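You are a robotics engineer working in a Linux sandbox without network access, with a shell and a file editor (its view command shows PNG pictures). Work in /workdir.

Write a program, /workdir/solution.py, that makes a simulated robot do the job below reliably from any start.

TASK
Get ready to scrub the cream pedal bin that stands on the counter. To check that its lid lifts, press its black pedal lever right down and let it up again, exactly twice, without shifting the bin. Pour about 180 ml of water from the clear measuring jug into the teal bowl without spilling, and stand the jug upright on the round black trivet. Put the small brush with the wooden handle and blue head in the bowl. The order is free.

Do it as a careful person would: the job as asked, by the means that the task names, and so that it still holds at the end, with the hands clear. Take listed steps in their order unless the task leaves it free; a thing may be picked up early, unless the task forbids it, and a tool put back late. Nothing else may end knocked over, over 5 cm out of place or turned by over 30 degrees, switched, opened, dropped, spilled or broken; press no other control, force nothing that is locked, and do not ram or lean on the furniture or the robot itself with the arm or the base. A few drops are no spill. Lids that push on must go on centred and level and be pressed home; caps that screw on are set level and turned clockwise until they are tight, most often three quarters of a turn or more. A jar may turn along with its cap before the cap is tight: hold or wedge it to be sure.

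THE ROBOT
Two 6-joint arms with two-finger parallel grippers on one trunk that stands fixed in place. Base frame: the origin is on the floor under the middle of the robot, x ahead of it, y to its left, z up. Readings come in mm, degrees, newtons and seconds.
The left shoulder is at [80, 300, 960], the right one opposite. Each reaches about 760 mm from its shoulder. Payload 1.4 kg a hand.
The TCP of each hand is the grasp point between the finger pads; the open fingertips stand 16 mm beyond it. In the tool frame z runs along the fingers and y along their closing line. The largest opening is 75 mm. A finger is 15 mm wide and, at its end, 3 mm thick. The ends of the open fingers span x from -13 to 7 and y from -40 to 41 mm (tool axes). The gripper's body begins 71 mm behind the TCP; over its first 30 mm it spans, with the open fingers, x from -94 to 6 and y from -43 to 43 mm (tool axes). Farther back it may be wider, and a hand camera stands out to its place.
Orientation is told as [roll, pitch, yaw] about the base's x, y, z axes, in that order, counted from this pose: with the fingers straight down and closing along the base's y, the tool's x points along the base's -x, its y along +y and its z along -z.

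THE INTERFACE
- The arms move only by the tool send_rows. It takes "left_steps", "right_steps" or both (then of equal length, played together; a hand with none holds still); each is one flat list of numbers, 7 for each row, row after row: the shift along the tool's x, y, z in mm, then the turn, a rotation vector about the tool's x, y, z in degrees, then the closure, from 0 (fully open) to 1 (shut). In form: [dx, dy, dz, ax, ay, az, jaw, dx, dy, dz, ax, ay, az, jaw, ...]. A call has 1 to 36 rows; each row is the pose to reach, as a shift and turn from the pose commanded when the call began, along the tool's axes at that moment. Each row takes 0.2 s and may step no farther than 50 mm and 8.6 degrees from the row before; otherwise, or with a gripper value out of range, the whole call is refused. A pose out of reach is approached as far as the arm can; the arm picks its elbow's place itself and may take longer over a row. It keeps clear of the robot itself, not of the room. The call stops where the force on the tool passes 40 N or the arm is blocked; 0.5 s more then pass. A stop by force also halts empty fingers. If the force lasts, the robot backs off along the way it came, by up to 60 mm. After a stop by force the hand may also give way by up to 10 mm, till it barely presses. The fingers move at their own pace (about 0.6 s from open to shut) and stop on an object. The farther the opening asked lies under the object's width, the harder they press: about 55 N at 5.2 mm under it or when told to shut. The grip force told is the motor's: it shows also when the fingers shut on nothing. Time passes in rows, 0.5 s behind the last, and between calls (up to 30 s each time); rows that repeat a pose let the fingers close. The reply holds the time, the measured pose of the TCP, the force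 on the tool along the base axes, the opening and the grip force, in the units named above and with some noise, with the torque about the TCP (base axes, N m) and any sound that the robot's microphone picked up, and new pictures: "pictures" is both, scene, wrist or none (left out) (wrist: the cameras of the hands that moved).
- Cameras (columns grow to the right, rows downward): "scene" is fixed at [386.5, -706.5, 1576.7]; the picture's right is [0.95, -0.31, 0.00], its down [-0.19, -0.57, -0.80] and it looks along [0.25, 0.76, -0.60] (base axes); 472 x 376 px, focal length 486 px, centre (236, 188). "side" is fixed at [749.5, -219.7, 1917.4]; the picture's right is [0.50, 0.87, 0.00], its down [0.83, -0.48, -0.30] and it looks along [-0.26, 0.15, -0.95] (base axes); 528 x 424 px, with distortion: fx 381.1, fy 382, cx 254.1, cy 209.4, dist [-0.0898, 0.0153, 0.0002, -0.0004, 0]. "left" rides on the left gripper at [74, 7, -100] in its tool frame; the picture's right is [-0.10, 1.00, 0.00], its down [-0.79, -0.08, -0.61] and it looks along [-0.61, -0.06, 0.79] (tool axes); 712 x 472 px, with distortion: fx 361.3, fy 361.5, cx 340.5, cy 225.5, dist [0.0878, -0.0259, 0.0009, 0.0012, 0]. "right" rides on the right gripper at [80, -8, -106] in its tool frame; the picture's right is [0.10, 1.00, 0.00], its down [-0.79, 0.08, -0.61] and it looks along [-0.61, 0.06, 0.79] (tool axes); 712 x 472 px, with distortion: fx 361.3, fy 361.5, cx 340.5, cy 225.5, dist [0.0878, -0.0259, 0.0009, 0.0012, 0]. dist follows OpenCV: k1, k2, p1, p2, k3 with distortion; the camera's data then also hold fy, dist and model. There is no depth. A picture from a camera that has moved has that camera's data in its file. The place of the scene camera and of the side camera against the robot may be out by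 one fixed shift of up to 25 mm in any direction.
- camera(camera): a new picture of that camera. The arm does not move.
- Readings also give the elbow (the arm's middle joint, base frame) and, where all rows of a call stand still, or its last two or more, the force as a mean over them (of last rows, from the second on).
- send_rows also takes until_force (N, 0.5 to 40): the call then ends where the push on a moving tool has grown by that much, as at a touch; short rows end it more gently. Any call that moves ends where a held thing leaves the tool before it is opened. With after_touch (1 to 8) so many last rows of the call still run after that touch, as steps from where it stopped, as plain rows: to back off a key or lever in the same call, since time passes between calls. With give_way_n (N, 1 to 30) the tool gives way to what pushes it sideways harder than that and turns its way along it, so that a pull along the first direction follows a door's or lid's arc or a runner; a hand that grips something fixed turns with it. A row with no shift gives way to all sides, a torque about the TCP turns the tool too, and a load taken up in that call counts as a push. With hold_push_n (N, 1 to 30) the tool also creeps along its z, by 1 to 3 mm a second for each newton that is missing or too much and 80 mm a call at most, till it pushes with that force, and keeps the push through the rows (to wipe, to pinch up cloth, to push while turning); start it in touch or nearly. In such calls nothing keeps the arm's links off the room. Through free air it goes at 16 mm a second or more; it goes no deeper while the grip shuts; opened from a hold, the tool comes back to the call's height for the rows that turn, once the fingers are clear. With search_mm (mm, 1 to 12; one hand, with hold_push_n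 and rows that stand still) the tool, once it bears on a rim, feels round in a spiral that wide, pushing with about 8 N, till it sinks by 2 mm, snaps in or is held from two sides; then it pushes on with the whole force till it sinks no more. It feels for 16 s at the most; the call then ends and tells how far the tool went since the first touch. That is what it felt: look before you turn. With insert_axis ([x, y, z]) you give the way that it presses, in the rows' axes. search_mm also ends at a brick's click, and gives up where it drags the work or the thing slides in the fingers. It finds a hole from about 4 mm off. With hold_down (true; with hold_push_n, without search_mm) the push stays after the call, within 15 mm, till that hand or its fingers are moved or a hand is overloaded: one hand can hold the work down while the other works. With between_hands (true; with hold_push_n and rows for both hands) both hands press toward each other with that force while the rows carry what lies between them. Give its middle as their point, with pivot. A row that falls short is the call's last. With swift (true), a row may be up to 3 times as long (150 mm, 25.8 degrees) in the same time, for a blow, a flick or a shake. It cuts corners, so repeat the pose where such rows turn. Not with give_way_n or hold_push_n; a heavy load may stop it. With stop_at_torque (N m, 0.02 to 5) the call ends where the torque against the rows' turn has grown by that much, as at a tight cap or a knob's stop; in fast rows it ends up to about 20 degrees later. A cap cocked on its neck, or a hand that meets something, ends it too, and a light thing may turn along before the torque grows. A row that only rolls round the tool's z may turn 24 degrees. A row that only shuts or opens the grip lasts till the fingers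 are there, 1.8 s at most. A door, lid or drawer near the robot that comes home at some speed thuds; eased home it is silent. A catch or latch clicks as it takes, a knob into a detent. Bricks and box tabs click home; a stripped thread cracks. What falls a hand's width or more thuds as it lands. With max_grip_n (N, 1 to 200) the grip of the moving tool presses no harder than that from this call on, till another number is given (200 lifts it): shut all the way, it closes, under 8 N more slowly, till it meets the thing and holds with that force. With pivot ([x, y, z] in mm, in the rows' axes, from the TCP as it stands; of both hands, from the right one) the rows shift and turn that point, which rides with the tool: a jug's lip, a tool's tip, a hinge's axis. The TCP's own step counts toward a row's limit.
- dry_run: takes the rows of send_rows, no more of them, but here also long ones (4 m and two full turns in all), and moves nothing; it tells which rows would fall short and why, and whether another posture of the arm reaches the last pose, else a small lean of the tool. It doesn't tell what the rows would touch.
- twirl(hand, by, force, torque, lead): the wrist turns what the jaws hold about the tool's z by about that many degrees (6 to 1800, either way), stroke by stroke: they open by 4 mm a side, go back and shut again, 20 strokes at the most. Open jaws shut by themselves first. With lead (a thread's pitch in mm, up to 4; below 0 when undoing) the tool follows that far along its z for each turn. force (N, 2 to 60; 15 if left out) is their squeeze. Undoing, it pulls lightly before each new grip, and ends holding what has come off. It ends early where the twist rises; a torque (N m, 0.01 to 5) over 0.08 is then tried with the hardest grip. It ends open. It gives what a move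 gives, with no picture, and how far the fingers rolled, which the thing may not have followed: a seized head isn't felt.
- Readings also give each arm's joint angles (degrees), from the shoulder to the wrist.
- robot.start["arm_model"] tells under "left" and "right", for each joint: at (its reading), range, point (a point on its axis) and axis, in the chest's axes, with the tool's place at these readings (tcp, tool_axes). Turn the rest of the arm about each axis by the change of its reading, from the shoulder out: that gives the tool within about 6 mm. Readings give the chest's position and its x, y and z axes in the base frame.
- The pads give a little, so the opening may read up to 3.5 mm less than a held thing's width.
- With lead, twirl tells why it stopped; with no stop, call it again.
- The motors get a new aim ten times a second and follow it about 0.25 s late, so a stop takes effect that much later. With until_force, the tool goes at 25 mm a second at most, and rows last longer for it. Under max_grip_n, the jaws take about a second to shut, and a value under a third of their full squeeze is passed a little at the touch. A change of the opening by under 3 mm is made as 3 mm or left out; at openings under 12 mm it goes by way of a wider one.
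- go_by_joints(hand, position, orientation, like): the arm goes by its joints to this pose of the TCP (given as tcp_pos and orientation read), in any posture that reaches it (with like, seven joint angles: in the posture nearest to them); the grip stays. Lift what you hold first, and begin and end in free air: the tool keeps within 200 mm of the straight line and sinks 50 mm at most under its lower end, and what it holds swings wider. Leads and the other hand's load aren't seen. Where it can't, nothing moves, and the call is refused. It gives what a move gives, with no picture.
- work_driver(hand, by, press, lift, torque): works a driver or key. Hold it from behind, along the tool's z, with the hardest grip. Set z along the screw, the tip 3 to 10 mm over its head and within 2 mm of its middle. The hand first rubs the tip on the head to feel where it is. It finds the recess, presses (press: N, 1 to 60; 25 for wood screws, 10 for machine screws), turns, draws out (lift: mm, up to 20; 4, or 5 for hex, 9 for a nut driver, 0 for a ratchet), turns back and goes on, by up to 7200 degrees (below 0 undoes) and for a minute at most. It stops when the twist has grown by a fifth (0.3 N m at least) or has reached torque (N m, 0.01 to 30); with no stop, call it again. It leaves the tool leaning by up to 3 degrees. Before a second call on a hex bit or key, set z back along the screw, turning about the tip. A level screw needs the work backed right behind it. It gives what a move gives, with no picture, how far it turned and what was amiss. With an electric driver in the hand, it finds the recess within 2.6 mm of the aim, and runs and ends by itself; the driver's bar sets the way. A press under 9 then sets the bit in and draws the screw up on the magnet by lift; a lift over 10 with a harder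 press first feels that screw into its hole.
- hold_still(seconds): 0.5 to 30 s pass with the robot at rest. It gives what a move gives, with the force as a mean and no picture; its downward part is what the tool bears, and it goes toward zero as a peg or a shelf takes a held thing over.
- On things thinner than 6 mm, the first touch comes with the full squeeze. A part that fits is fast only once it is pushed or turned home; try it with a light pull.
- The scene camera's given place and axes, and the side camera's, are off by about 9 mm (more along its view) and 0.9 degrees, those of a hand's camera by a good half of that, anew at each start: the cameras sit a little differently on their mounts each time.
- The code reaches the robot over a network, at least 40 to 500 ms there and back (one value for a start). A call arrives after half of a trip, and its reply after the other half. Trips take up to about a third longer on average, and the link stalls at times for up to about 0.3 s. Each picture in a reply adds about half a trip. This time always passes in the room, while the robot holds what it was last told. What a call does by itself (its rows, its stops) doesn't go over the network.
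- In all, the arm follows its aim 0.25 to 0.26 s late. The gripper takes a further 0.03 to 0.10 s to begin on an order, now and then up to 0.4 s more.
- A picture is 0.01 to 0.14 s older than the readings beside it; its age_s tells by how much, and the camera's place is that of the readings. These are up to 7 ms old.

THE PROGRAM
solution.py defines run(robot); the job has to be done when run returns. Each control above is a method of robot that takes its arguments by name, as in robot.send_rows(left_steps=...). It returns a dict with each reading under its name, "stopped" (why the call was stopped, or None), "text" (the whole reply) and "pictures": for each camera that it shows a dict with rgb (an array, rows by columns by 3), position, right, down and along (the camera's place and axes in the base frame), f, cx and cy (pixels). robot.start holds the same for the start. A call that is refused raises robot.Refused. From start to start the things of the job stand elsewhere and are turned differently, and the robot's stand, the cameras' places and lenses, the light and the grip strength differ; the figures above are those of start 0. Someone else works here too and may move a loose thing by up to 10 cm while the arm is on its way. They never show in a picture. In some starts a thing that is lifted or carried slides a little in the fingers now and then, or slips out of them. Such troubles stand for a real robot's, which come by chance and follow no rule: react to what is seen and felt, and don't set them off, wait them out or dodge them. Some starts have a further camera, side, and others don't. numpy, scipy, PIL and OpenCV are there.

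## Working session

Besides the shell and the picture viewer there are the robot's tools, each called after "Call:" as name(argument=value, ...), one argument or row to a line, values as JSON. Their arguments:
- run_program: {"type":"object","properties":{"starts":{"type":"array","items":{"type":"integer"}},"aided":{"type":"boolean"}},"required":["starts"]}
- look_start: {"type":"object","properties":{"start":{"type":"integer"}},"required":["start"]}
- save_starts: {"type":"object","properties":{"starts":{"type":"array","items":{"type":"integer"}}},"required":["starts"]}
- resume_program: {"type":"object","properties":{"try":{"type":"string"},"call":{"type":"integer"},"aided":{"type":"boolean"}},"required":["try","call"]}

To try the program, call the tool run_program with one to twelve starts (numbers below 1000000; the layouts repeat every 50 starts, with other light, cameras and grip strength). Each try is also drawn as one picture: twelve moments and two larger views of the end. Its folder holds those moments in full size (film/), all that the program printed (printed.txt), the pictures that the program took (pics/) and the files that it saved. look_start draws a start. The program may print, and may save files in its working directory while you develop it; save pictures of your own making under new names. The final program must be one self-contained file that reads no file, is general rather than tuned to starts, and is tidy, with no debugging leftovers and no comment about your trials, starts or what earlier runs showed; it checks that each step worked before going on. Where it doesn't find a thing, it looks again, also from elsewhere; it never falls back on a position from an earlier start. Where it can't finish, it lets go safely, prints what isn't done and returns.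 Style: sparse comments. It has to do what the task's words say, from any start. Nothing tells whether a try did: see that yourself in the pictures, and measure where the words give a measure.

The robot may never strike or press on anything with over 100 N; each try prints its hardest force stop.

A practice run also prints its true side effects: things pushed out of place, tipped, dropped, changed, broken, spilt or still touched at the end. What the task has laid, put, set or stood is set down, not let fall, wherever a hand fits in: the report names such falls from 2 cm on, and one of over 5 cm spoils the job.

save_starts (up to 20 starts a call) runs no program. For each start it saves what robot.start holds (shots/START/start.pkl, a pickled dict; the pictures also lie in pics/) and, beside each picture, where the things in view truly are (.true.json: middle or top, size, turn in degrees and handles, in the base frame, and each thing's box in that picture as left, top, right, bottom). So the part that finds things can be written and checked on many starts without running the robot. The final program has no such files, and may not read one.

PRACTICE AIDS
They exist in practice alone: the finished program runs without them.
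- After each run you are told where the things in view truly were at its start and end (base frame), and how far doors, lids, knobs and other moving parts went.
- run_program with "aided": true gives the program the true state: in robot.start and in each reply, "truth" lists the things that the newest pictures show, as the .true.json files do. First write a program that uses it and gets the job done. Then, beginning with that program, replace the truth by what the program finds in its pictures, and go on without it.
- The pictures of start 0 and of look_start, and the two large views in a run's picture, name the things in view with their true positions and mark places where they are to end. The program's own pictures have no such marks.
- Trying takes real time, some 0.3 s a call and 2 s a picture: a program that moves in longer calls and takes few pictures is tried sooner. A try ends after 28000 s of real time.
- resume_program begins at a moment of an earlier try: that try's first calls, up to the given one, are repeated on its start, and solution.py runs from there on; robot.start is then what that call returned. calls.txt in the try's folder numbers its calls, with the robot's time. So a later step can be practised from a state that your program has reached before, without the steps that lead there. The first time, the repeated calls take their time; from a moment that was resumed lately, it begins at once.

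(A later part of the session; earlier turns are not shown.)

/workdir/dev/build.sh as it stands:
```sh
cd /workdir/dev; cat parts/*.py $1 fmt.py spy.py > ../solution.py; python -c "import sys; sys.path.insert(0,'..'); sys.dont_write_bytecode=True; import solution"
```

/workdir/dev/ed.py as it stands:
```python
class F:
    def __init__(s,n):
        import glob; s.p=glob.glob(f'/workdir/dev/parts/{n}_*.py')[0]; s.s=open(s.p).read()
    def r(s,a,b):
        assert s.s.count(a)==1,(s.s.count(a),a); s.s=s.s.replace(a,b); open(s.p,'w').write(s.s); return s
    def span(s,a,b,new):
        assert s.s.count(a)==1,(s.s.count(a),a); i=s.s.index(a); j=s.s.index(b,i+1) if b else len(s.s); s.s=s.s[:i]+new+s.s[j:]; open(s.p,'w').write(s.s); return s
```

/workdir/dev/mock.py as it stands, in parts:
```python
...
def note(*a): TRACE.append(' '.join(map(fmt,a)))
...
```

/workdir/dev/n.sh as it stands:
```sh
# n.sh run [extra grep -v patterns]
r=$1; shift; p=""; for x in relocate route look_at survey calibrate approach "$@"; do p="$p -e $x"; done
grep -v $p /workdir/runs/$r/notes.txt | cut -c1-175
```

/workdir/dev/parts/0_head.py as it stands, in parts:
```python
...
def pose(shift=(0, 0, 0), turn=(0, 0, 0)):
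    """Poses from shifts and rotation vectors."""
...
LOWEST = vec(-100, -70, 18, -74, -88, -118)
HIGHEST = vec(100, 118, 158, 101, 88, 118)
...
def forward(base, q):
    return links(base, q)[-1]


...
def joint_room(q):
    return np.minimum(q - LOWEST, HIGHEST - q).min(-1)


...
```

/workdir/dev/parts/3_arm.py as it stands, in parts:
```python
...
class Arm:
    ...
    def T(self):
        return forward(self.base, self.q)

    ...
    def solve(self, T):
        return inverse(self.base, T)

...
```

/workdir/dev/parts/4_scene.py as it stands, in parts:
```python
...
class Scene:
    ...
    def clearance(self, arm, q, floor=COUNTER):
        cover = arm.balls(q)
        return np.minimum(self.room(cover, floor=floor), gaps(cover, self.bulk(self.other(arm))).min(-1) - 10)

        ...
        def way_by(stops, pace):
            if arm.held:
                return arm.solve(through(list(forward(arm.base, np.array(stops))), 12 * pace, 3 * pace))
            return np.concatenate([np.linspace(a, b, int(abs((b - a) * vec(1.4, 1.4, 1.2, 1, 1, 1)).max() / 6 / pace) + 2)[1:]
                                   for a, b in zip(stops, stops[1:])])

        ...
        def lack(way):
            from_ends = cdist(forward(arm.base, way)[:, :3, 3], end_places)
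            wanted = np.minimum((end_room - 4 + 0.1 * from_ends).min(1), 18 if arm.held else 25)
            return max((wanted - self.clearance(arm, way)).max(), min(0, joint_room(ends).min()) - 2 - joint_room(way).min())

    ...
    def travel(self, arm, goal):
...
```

```bash
cd /workdir/dev; python - <<'E'
from ed import F
f=F(4)
f.span("        def lack(way):","    def travel(",'''        def clear(way):
            from_ends = cdist(forward(arm.base, way)[:, :3, 3], end_places)
            wanted = np.minimum((end_room - 4 + 0.1 * from_ends).min(1), 18 if arm.held else 25)
            return joint_room(way).min() > min(0, joint_room(ends).min()) - 2 and (self.clearance(arm, way) > wanted).all()

        def joins(a, b):
            return clear(way_by([a, b], 3)) and clear(way_by([a, b], 0.7))

        # Branches grow from both ends, mostly upward and back, until two of them join.
        trees = [[[end]] for end in ends]
        for trial in range(600):
            tree, others = trees[trial % 2], trees[1 - trial % 2]
            if trial:
                branch = tree[self.random.integers(len(tree))]
                onward = [branch[-1], *way_by([branch[-1], others[0][0]], 1)]
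                near = forward(arm.base, onward[int(self.random.random() ** 2 * len(onward))])
                via = arm.solve(pose(self.random.normal((-15, 0, 25), 35) * self.random.uniform(0.3, 1.6)) @ near)
                via = via if arm.held else via.clip(LOWEST, HIGHEST)
                if joint_room(via) < 0 or not joins(branch[-1], via):
                    continue
                tree.append(branch + [via])
            for other in (others[0], min(others, key=lambda other: norm(other[-1] - tree[-1][-1]))):
                if joins(tree[-1][-1], other[-1]):
                    note("route", arm.hand, trial, end_room, len(tree[-1] + other))
                    return way_by((tree[-1] + other[::-1])[::-1 if trial % 2 else 1], 1)
        return None

''')
f=F(5)
f.r('''        arm.rest = T[2, 3]
''','''        arm.rest, way_out = T[2, 3], pose((hand - arm.goal)[:3, 3]) @ arm.goal @ way_out
''').r("list(hand @ way_out)","list(way_out)")
E
python mock.py '(0,2,5,8,17,24,26,27)' '(0,)' a; (python mock.py 'range(30)' '(0,1,2)' > m1.txt &  python mock.py 'range(30)' '(3,4,8)' > m2.txt; wait); cat m1.txt m2.txt | cut -c1-220; sh build.sh
```

```text
0 0  2s 917 shown 0.57 route 0 [] []
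2 0  2s 935 shown 0.5 route 1 [] []
5 0  3s 1087 shown 0.43 route 163 [] []
8 0  2s 1031 shown 0.57 route 16 [] []
17 0  2s 956 shown 0.64 route 1 [] []
24 0  2s 914 shown 0.57 route 4 [] []
26 0  2s 910 shown 0.5 route 0 [] []
27 0  2s 981 shown 0.5 route 37 [] []
0 1 bowl[99. -1.] 4s 624 shown 0.92 route 13 ['TROUBLE the brush is out of reach', "TROUBLE the jug's handle is out of reach"] []
17 1 bowl[93.  1.] 4s 636 shown 0.92 route 7 ['TROUBLE the brush is out of reach', "TROUBLE the jug's handle is out of reach"] []
24 1 bowl[ 83. -16.] 3s 898 shown 0.64 route 2 ['TROUBLE the brush is out of reach'] []
26 1 bowl[96.  4.] 4s 568 shown 1.0 route 21 ['TROUBLE the brush is out of reach', "TROUBLE the jug's handle is out of reach"] []
5 2 trivet[ 23. -46.] 14s 1181 shown 0.43 route 150 ['TROUBLE no hand can look at the trivet', 'TROUBLE the left arm finds no clear way'] []
8 2 trivet[ 56. -79.] 15s 1241 shown 0.57 route 457 ['TROUBLE no hand can look at the trivet', 'TROUBLE the left arm finds no clear way'] []
5 3 brush[ 65. -29.] 4s 1005 shown 0.43 route 163 ['TROUBLE the brush is out of reach'] []
8 3 brush[ 41. -57.] 4s 1056 shown 0.57 route 46 ['TROUBLE the brush is out of reach'] []
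17 3 brush[ 78. -18.] 3s 872 shown 0.64 route 5 ['TROUBLE the brush is out of reach'] []
21 3 brush[ 36. -29.] 3s 915 shown 0.64 route 9 ['TROUBLE the brush is out of reach'] []
```

Call:
run_program(
  starts=[0,8],
  aided=true,
)

```text
start 0: the program ran to its end; ended at 407 s after 202 calls; force stops 0; side effects: none; picture: runs/014_start0/film.png
truly, at the start (base frame, mm): pedal middle [570.0, 200.0, 954.0], turned to -0.0 degrees (shut 0.0, open 6.0); measuring jug middle [743.0, -224.0, 987.0], turned -96.0 degrees; teal bowl middle [630.0, -20.0, 949.0], turned -90.0 degrees; trivet top [560.0, -240.0, 933.0], turned -90.0 degrees; pastry brush middle [550.0, -98.0, 921.0], turned 0.0 degrees; trivet middle [560.0, -240.0, 924.0], turned -90.0 degrees; pedal bin middle [720.0, 200.0, 1087.0], turned -90.0 degrees; mushroom gills middle [571.0, -574.0, 940.0], turned -90.0 degrees; mushroom gills middle [563.0, -584.0, 940.0], turned -90.0 degrees; mushroom gills middle [590.0, -571.0, 940.0], turned -90.0 degrees; mushroom gills middle [562.0, -606.0, 940.0], turned -90.0 degrees; mushroom gills middle [609.0, -574.0, 940.0], turned -90.0 degrees; back right burner knob middle [574.0, 670.0, 848.0], turned to 0.0 degrees (shut 0.0, open 190.0); top kitchen unit drawer middle [788.0, 194.0, 790.0], slid to 0.0 (shut 0.0, open 635.0); portobello mushroom middle [590.0, -600.0, 933.0], turned -90.0 degrees; mushroom gills middle [566.0, -622.0, 940.0], turned -90.0 degrees
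truly, at the end (base frame, mm): pedal middle [570.0, 200.0, 954.0], turned to -0.0 degrees (shut 0.0, open 6.0); measuring jug middle [573.0, -245.0, 1005.0], turned -57.0 degrees; teal bowl middle [630.0, -20.0, 949.0], turned -90.0 degrees; trivet top [560.0, -240.0, 933.0], turned -90.0 degrees; pastry brush middle [588.0, -48.0, 977.0], turned 29.0 degrees; mushroom gills middle [563.0, -584.0, 940.0], turned -90.0 degrees; mushroom gills middle [571.0, -574.0, 940.0], turned -90.0 degrees; mushroom gills middle [562.0, -606.0, 940.0], turned -90.0 degrees; mushroom gills middle [590.0, -571.0, 940.0], turned -90.0 degrees; mushroom gills middle [566.0, -622.0, 940.0], turned -90.0 degrees; mushroom stem middle [590.0, -600.0, 951.0], turned -90.0 degrees; portobello mushroom middle [590.0, -600.0, 933.0], turned -90.0 degrees; trivet middle [560.0, -240.0, 924.0], turned -90.0 degrees; mushroom gills middle [609.0, -574.0, 940.0], turned -90.0 degrees; mushroom gills middle [578.0, -628.0, 940.0], turned -90.0 degrees; mushroom gills middle [617.0, -584.0, 940.0], turned -90.0 degrees
truly, parts that move: pedal turns from 0 (shut) to 6 (open) degrees: -0 at the start, -0 to 6.5 on the way, -0 at the end; back right burner knob turns from 0 (shut) to 190 (open) degrees: 0 at the start, 0 to 0 on the way, 0 at the end; top kitchen unit drawer slides from 0 (shut) to 635 (open) mm: 0 at the start, 0 to 0 on the way, 0 at the end; left pot cupboard door turns from 0 (shut) to 108 (open) degrees: 0 at the start, 0 to 0 on the way, 0 at the end; front right burner knob turns from 0 (shut) to 190 (open) degrees: 0 at the start, 0 to 0 on the way, 0 at the end; pedal bin lid turns from 0 (shut) to 94 (open) degrees: -0 at the start, -0 to -0 on the way, -0 at the end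; second kitchen unit drawer slides from 0 (shut) to 635 (open) mm: 0 at the start, 0 to 0 on the way, 0 at the end

start 8: the program ran to its end; ended at 403 s after 178 calls; force stops 0; side effects: none; picture: runs/014_start8/film.png
truly, at the start (base frame, mm): pedal middle [470.0, 250.0, 954.0], turned to -0.0 degrees (shut 0.0, open 6.0); measuring jug middle [617.0, -169.0, 987.0], turned 89.0 degrees; teal bowl middle [530.0, 30.0, 949.0], turned -90.0 degrees; trivet top [439.0, -214.0, 933.0], turned 83.0 degrees; pastry brush middle [450.0, -48.0, 921.0], turned 0.0 degrees; trivet middle [439.0, -214.0, 924.0], turned 83.0 degrees; mushroom gills middle [463.0, -534.0, 940.0], turned -90.0 degrees; mushroom gills middle [471.0, -524.0, 940.0], turned -90.0 degrees; mushroom gills middle [462.0, -556.0, 940.0], turned -90.0 degrees; mushroom gills middle [490.0, -521.0, 940.0], turned -90.0 degrees; mushroom gills middle [466.0, -572.0, 940.0], turned -90.0 degrees; mushroom gills middle [509.0, -524.0, 940.0], turned -90.0 degrees; portobello mushroom middle [490.0, -550.0, 933.0], turned -90.0 degrees; mushroom stem middle [490.0, -550.0, 951.0], turned -90.0 degrees; mushroom gills middle [517.0, -534.0, 940.0], turned -90.0 degrees; mushroom gills middle [518.0, -556.0, 940.0], turned -90.0 degrees
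truly, at the end (base frame, mm): pedal middle [470.0, 250.0, 954.0], turned to -0.0 degrees (shut 0.0, open 6.0); measuring jug middle [439.0, -231.0, 1005.0], turned 131.0 degrees; teal bowl middle [530.0, 30.0, 949.0], turned -90.0 degrees; trivet top [439.0, -214.0, 933.0], turned 83.0 degrees; pastry brush middle [491.0, 51.0, 977.0], turned -31.0 degrees; mushroom gills middle [463.0, -534.0, 940.0], turned -90.0 degrees; mushroom gills middle [471.0, -524.0, 940.0], turned -90.0 degrees; mushroom gills middle [462.0, -556.0, 940.0], turned -90.0 degrees; mushroom gills middle [490.0, -521.0, 940.0], turned -90.0 degrees; mushroom gills middle [466.0, -572.0, 940.0], turned -90.0 degrees; mushroom stem middle [490.0, -550.0, 951.0], turned -90.0 degrees; portobello mushroom middle [490.0, -550.0, 933.0], turned -90.0 degrees; mushroom gills middle [509.0, -524.0, 940.0], turned -90.0 degrees; mushroom gills middle [478.0, -578.0, 940.0], turned -90.0 degrees; mushroom gills middle [517.0, -534.0, 940.0], turned -90.0 degrees; mushroom gills middle [502.0, -578.0, 940.0], turned -90.0 degrees
truly, parts that move: pedal turns from 0 (shut) to 6 (open) degrees: -0 at the start, -0 to 6.5 on the way, -0 at the end; pedal bin lid turns from 0 (shut) to 94 (open) degrees: -0 at the start, -0 to -0 on the way, -0 at the end; front right burner knob turns from 0 (shut) to 190 (open) degrees: 0 at the start, 0 to 0 on the way, 0 at the end; top kitchen unit drawer slides from 0 (shut) to 635 (open) mm: 0 at the start, 0 to 0 on the way, 0 at the end; second kitchen unit drawer slides from 0 (shut) to 635 (open) mm: 0 at the start, 0 to 0 on the way, 0 at the end
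```

```bash
cd /workdir; sh dev/n.sh 014_start0 'confirm.b[io]' 'find.b[io]'
```

```text
0/-1 STEP any of the job 
24/9 STEP pressing the pedal twice 
41/13 bear [1 4] [1.9 -0.60 -1.3] [0.00] 
42/13 bear [27.3 4] [-2.1 0.69 -29.0] [6.5] 
43/13 bear [-10.7 0] [0.47 0.72 5.9] [-0.00] 
46/13 bear [1 4] [0.91 -0.41 -0.95] [0.00] 
47/13 bear [27.0 4] [-2.0 1.4 -29.2] [6.5] 
48/13 bear [-11.0 0] [-0.10 0.63 7.2] [-0.00] 
49/13 STEP pouring 180 ml into the bowl 
55/16 find jug <738.1 -207.1 914.4 y82.8 t0.0> 0.33 [0.32 0.22 0.57 0.19] TRUE<745 -208 915 y84 t0>
55/16 water jug 248.7 36.1 0.32 
55/16 take_jug [-119.2 -26.0 -127.7 20.1] 
59/17 confirm jug <748.3 -206.2 915.1 y84.1 t0.0> 0.23 12.5 [0.35 0.22 0.05 0.31] TRUE<745 -208 915 y84 t0>
63/18 confirm jug <750.9 -206.1 917.4 y84.5 t0.0> 0.23 4.0 [0.28 0.14 0.17 0.32] TRUE<745 -208 915 y84 t0>
66/19 confirm jug <752.8 -206.7 916.1 y87.3 t0.0> 0.23 4.7 [0.21 0.18 0.30 0.24] TRUE<747 -209 915 y89 t0>
68/19 gripped 9.8 <-95.9 8.4 85.2 y88.1 t111.4> 
71/20 hold jug <737.1 -209.7 940.3 y87.4 t2.4> 0.27 [-2.6 1.2 -0.54] [0.75 0.15 -1.8] [0.22 0.29 0.29 0.28] 9.8 TRUE<734 -210 936 y91 t3>
71/20 pour <-0.0 -0.0 0.0 y110.0 t0.0> 20.7 
76/22 hold jug <685.0 -175.3 946.2 y110.8 t1.6> 0.20 [-1.4 0.70 0.70] [-0.34 -0.66 -1.7] [0.21 0.14 0.28 0.17] 9.4 TRUE<680 -179 943 y114 t3>
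82/24 hold jug <694.5 -189.3 987.2 y110.8 t44.7> 0.31 [-2.1 0.97 2.3] [0.33 -1.6 -2.5] [0.39 0.32 0.28 0.26] 9.4 TRUE<674 -162 1047 y-65 t45>
85/24 tilt 71.9 <684.4 -184.4 1028.5 y110.8 t71.9> <685.8 -183.4 1029.0 y110.0 t71.9> 
89/26 water bowl 125.1 27.5 0.34 
89/26 poured 125.1 123.6 -0.66 
90/27 hold jug <705.8 -187.0 1007.4 y107.5 t43.5> 0.26 [3.3 0.71 2.6] [-0.79 -6.3 -0.35] [0.33 0.10 0.31 0.31] 9.4 TRUE<676 -166 1067 y-69 t45>
93/27 tilt 75.1 <684.2 -181.5 1039.3 y108.4 t74.6> <685.1 -181.6 1035.7 y110.0 t75.1> 
97/29 water bowl 152.7 30.1 0.36 
97/29 poured 152.7 96.0 0.08 
98/30 hold jug <692.7 -189.3 998.1 y108.1 t41.5> 0.24 [-1.6 -0.26 0.40] [-0.28 0.54 0.54] [0.36 0.04 0.31 0.27] 9.4 TRUE<674 -169 1054 y-67 t45>
101/30 tilt 77.7 <684.3 -180.3 1043.8 y108.9 t77.4> <684.4 -179.7 1041.0 y110.0 t77.7> 
105/32 water bowl 175.2 32.1 0.36 
105/32 poured 175.2 73.5 0.54 
106/32 STEP standing the jug on the trivet 
108/33 find trivet <554.1 -238.4 915.0 y94.5 t0.0> 0.31 [0.27 0.35 0.32] TRUE<560 -240 924 y-90 t0>
108/33 stand <0.0 0.0 933.0 y100.0 t0.0> 49.7 
111/34 hold jug <552.2 -235.9 968.4 y100.9 t2.6> 0.23 [-2.3 0.07 -9.1] [-1.6 -1.3 0.90] [0.20 0.19 0.38 0.17] 9.4 TRUE<553 -258 1019 y-76 t12>
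121/35 confirm trivet <555.3 -238.2 915.0 y91.7 t0.0> 0.25 5.2 [0.21 0.25 0.30] TRUE<560 -240 924 y-90 t0>
122/36 hold jug <553.8 -238.9 964.0 y100.0 t3.1> 0.25 [0.55 -0.36 -7.3] [-0.07 -2.6 0.17] [0.23 0.17 0.34 0.25] 9.4 TRUE<556 -260 1015 y-76 t13>
131/36 put jug <555.3 -238.2 933.0 y100.0 t0.0> <576.0 -235.7 956.4 y100.5 t5.9> TRUE<571 -240 941 y105 t9>
139/39 find jug <561.5 -229.8 933.2 y124.2 t0.0> 0.27 [0.24 0.11 0.53 0.22] TRUE<564 -231 933 y123 t0>
139/39 water jug 40.1 7.7 0.31 
139/39 left in jug 40.1 73.5 
139/39 STEP putting the brush in the bowl 
143/41 water bowl 165.0 31.2 0.32 
143/41 final level 165.0 
147/43 find brush <618.1 -96.5 915.0 y-0.1 t0.0> 0.43 [0.55 0.51 0.31 0.36] TRUE<624 -98 916 y0 t0>
147/43 take_brush right 24.3 [-135.0 0.00 50.0] 
151/44 confirm brush <619.5 -96.8 914.4 y-0.0 t0.0> 0.41 1.6 [0.54 0.53 0.21 0.35] TRUE<624 -98 916 y0 t0>
153/45 confirm brush <621.6 -96.7 914.5 y-0.0 t0.0> 0.35 3.3 [0.45 0.42 0.19 0.35] TRUE<624 -98 916 y0 t0>
156/46 confirm brush <621.3 -97.1 915.2 y0.1 t0.0> 0.25 2.6 [0.23 0.31 0.16 0.33] TRUE<624 -98 916 y0 t0>
158/46 gripped 16.1 <-143.9 -0.4 16.6 y179.9 t129.7> 
159/46 STOPPED stopped in row 16 (right hand): the held thing left the tool; the commanded pose is now the measured one 
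160/46 TROUBLE stopped in row 16 (right hand): the held thing left the tool; the commanded pose is now the measured one 
163/46 STEP putting the brush in the bowl 
167/48 water bowl 168.4 31.5 0.36 
167/48 final level 168.4 
171/50 find brush <585.8 -117.3 916.1 y-1.2 t0.0> 0.40 [0.47 0.50 0.29 0.35] TRUE<593 -118 914 y-1 t0>
171/50 take_brush right 23.6 [-135.0 0.00 50.0] 
174/51 confirm brush <586.6 -117.2 915.4 y-1.3 t0.0> 0.40 1.2 [0.52 0.51 0.23 0.36] TRUE<593 -118 914 y-1 t0>
176/52 confirm brush <588.5 -117.0 915.0 y-1.3 t0.0> 0.36 3.1 [0.44 0.45 0.20 0.35] TRUE<593 -118 914 y-1 t0>
179/53 confirm brush <587.4 -117.0 915.8 y-1.2 t0.0> 0.27 1.8 [0.27 0.30 0.20 0.32] TRUE<593 -118 914 y-1 t0>
181/53 gripped 16.1 <-144.3 0.0 15.7 y-179.7 t130.0> 
182/53 lift 13.0 
183/54 hold brush <570.4 -118.7 989.9 y-14.3 t1.4> 0.25 [-1.5 1.0 2.7] [-0.26 0.56 -0.38] [0.06 0.32 0.29 0.32] 16.1 TRUE<572 -122 989 y-15 t1>
183/54 lay 30 28.6 
186/55 hold brush <647.2 -7.5 1008.7 y30.6 t1.7> 0.28 [-5.4 -1.2 1.4] [-0.64 1.5 -0.88] [0.08 0.50 0.28 0.28] 16.1 TRUE<648 -14 1009 y29 t1>
192/56 put brush <645.1 -7.2 947.9 y30.0 t19.3> <646.6 -6.4 948.9 y30.1 t19.0> TRUE<650 -13 953 y30 t17>
200/59 in bowl brush <638.3 -15.5 939.4 y29.4 t25.5> 0.33 [0.34 0.42 0.22 0.33] [33.1 14.4 12.7] TRUE<646 -16 939 y29 t26>
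200/59 STEP clearing the hands 
202/59 cpu 51 time 407.0 
```

```bash
cd /workdir; ls; ls dev dev/parts; wc -l dev/parts/*
```

```text
dev
pics
runs
shots
solution.py
start0
view
dev:
ba.py
ba_004_start0.pkl
ba_004_start2.pkl
ba_004_start5.pkl
ba_004_start8.pkl
base.py
build.sh
cal_004_start0.pkl
cal_004_start2.pkl
cal_004_start5.pkl
cal_004_start8.pkl
cal_008_0.pkl
cal_008_2.pkl
cal_008_24.pkl
cal_008_26.pkl
cal_008_27.pkl
cal_008_8.pkl
e1.py
e2.py
e3.py
e4.py
e5.py
e6.py
e7.py
e8.py
ed.py
fmt.py
kin.py
lg.py
lib.py
m1.txt
m2.txt
mock.py
mont.py
mp.py
n.sh
parts
spy.py
summ.py
t1.py
t10.py
t11.py
t12.py
t13.py
t14.py
t15.py
t16.py
t17.py
t18.py
t19.py
t2.py
t20.py
t21.py
t22.py
t23.py
t24.py
t25.py
t26.py
t3.py
t4.py
t5.py
t6.py
t7.py
t8.py
t9.py
ties.pkl
vis.py

dev/parts:
0_head.py
1_view.py
2_shapes.py
3_arm.py
4_scene.py
5_job.py
  200 dev/parts/0_head.py
  194 dev/parts/1_view.py
  247 dev/parts/2_shapes.py
  207 dev/parts/3_arm.py
  217 dev/parts/4_scene.py
  350 dev/parts/5_job.py
 1415 total
```

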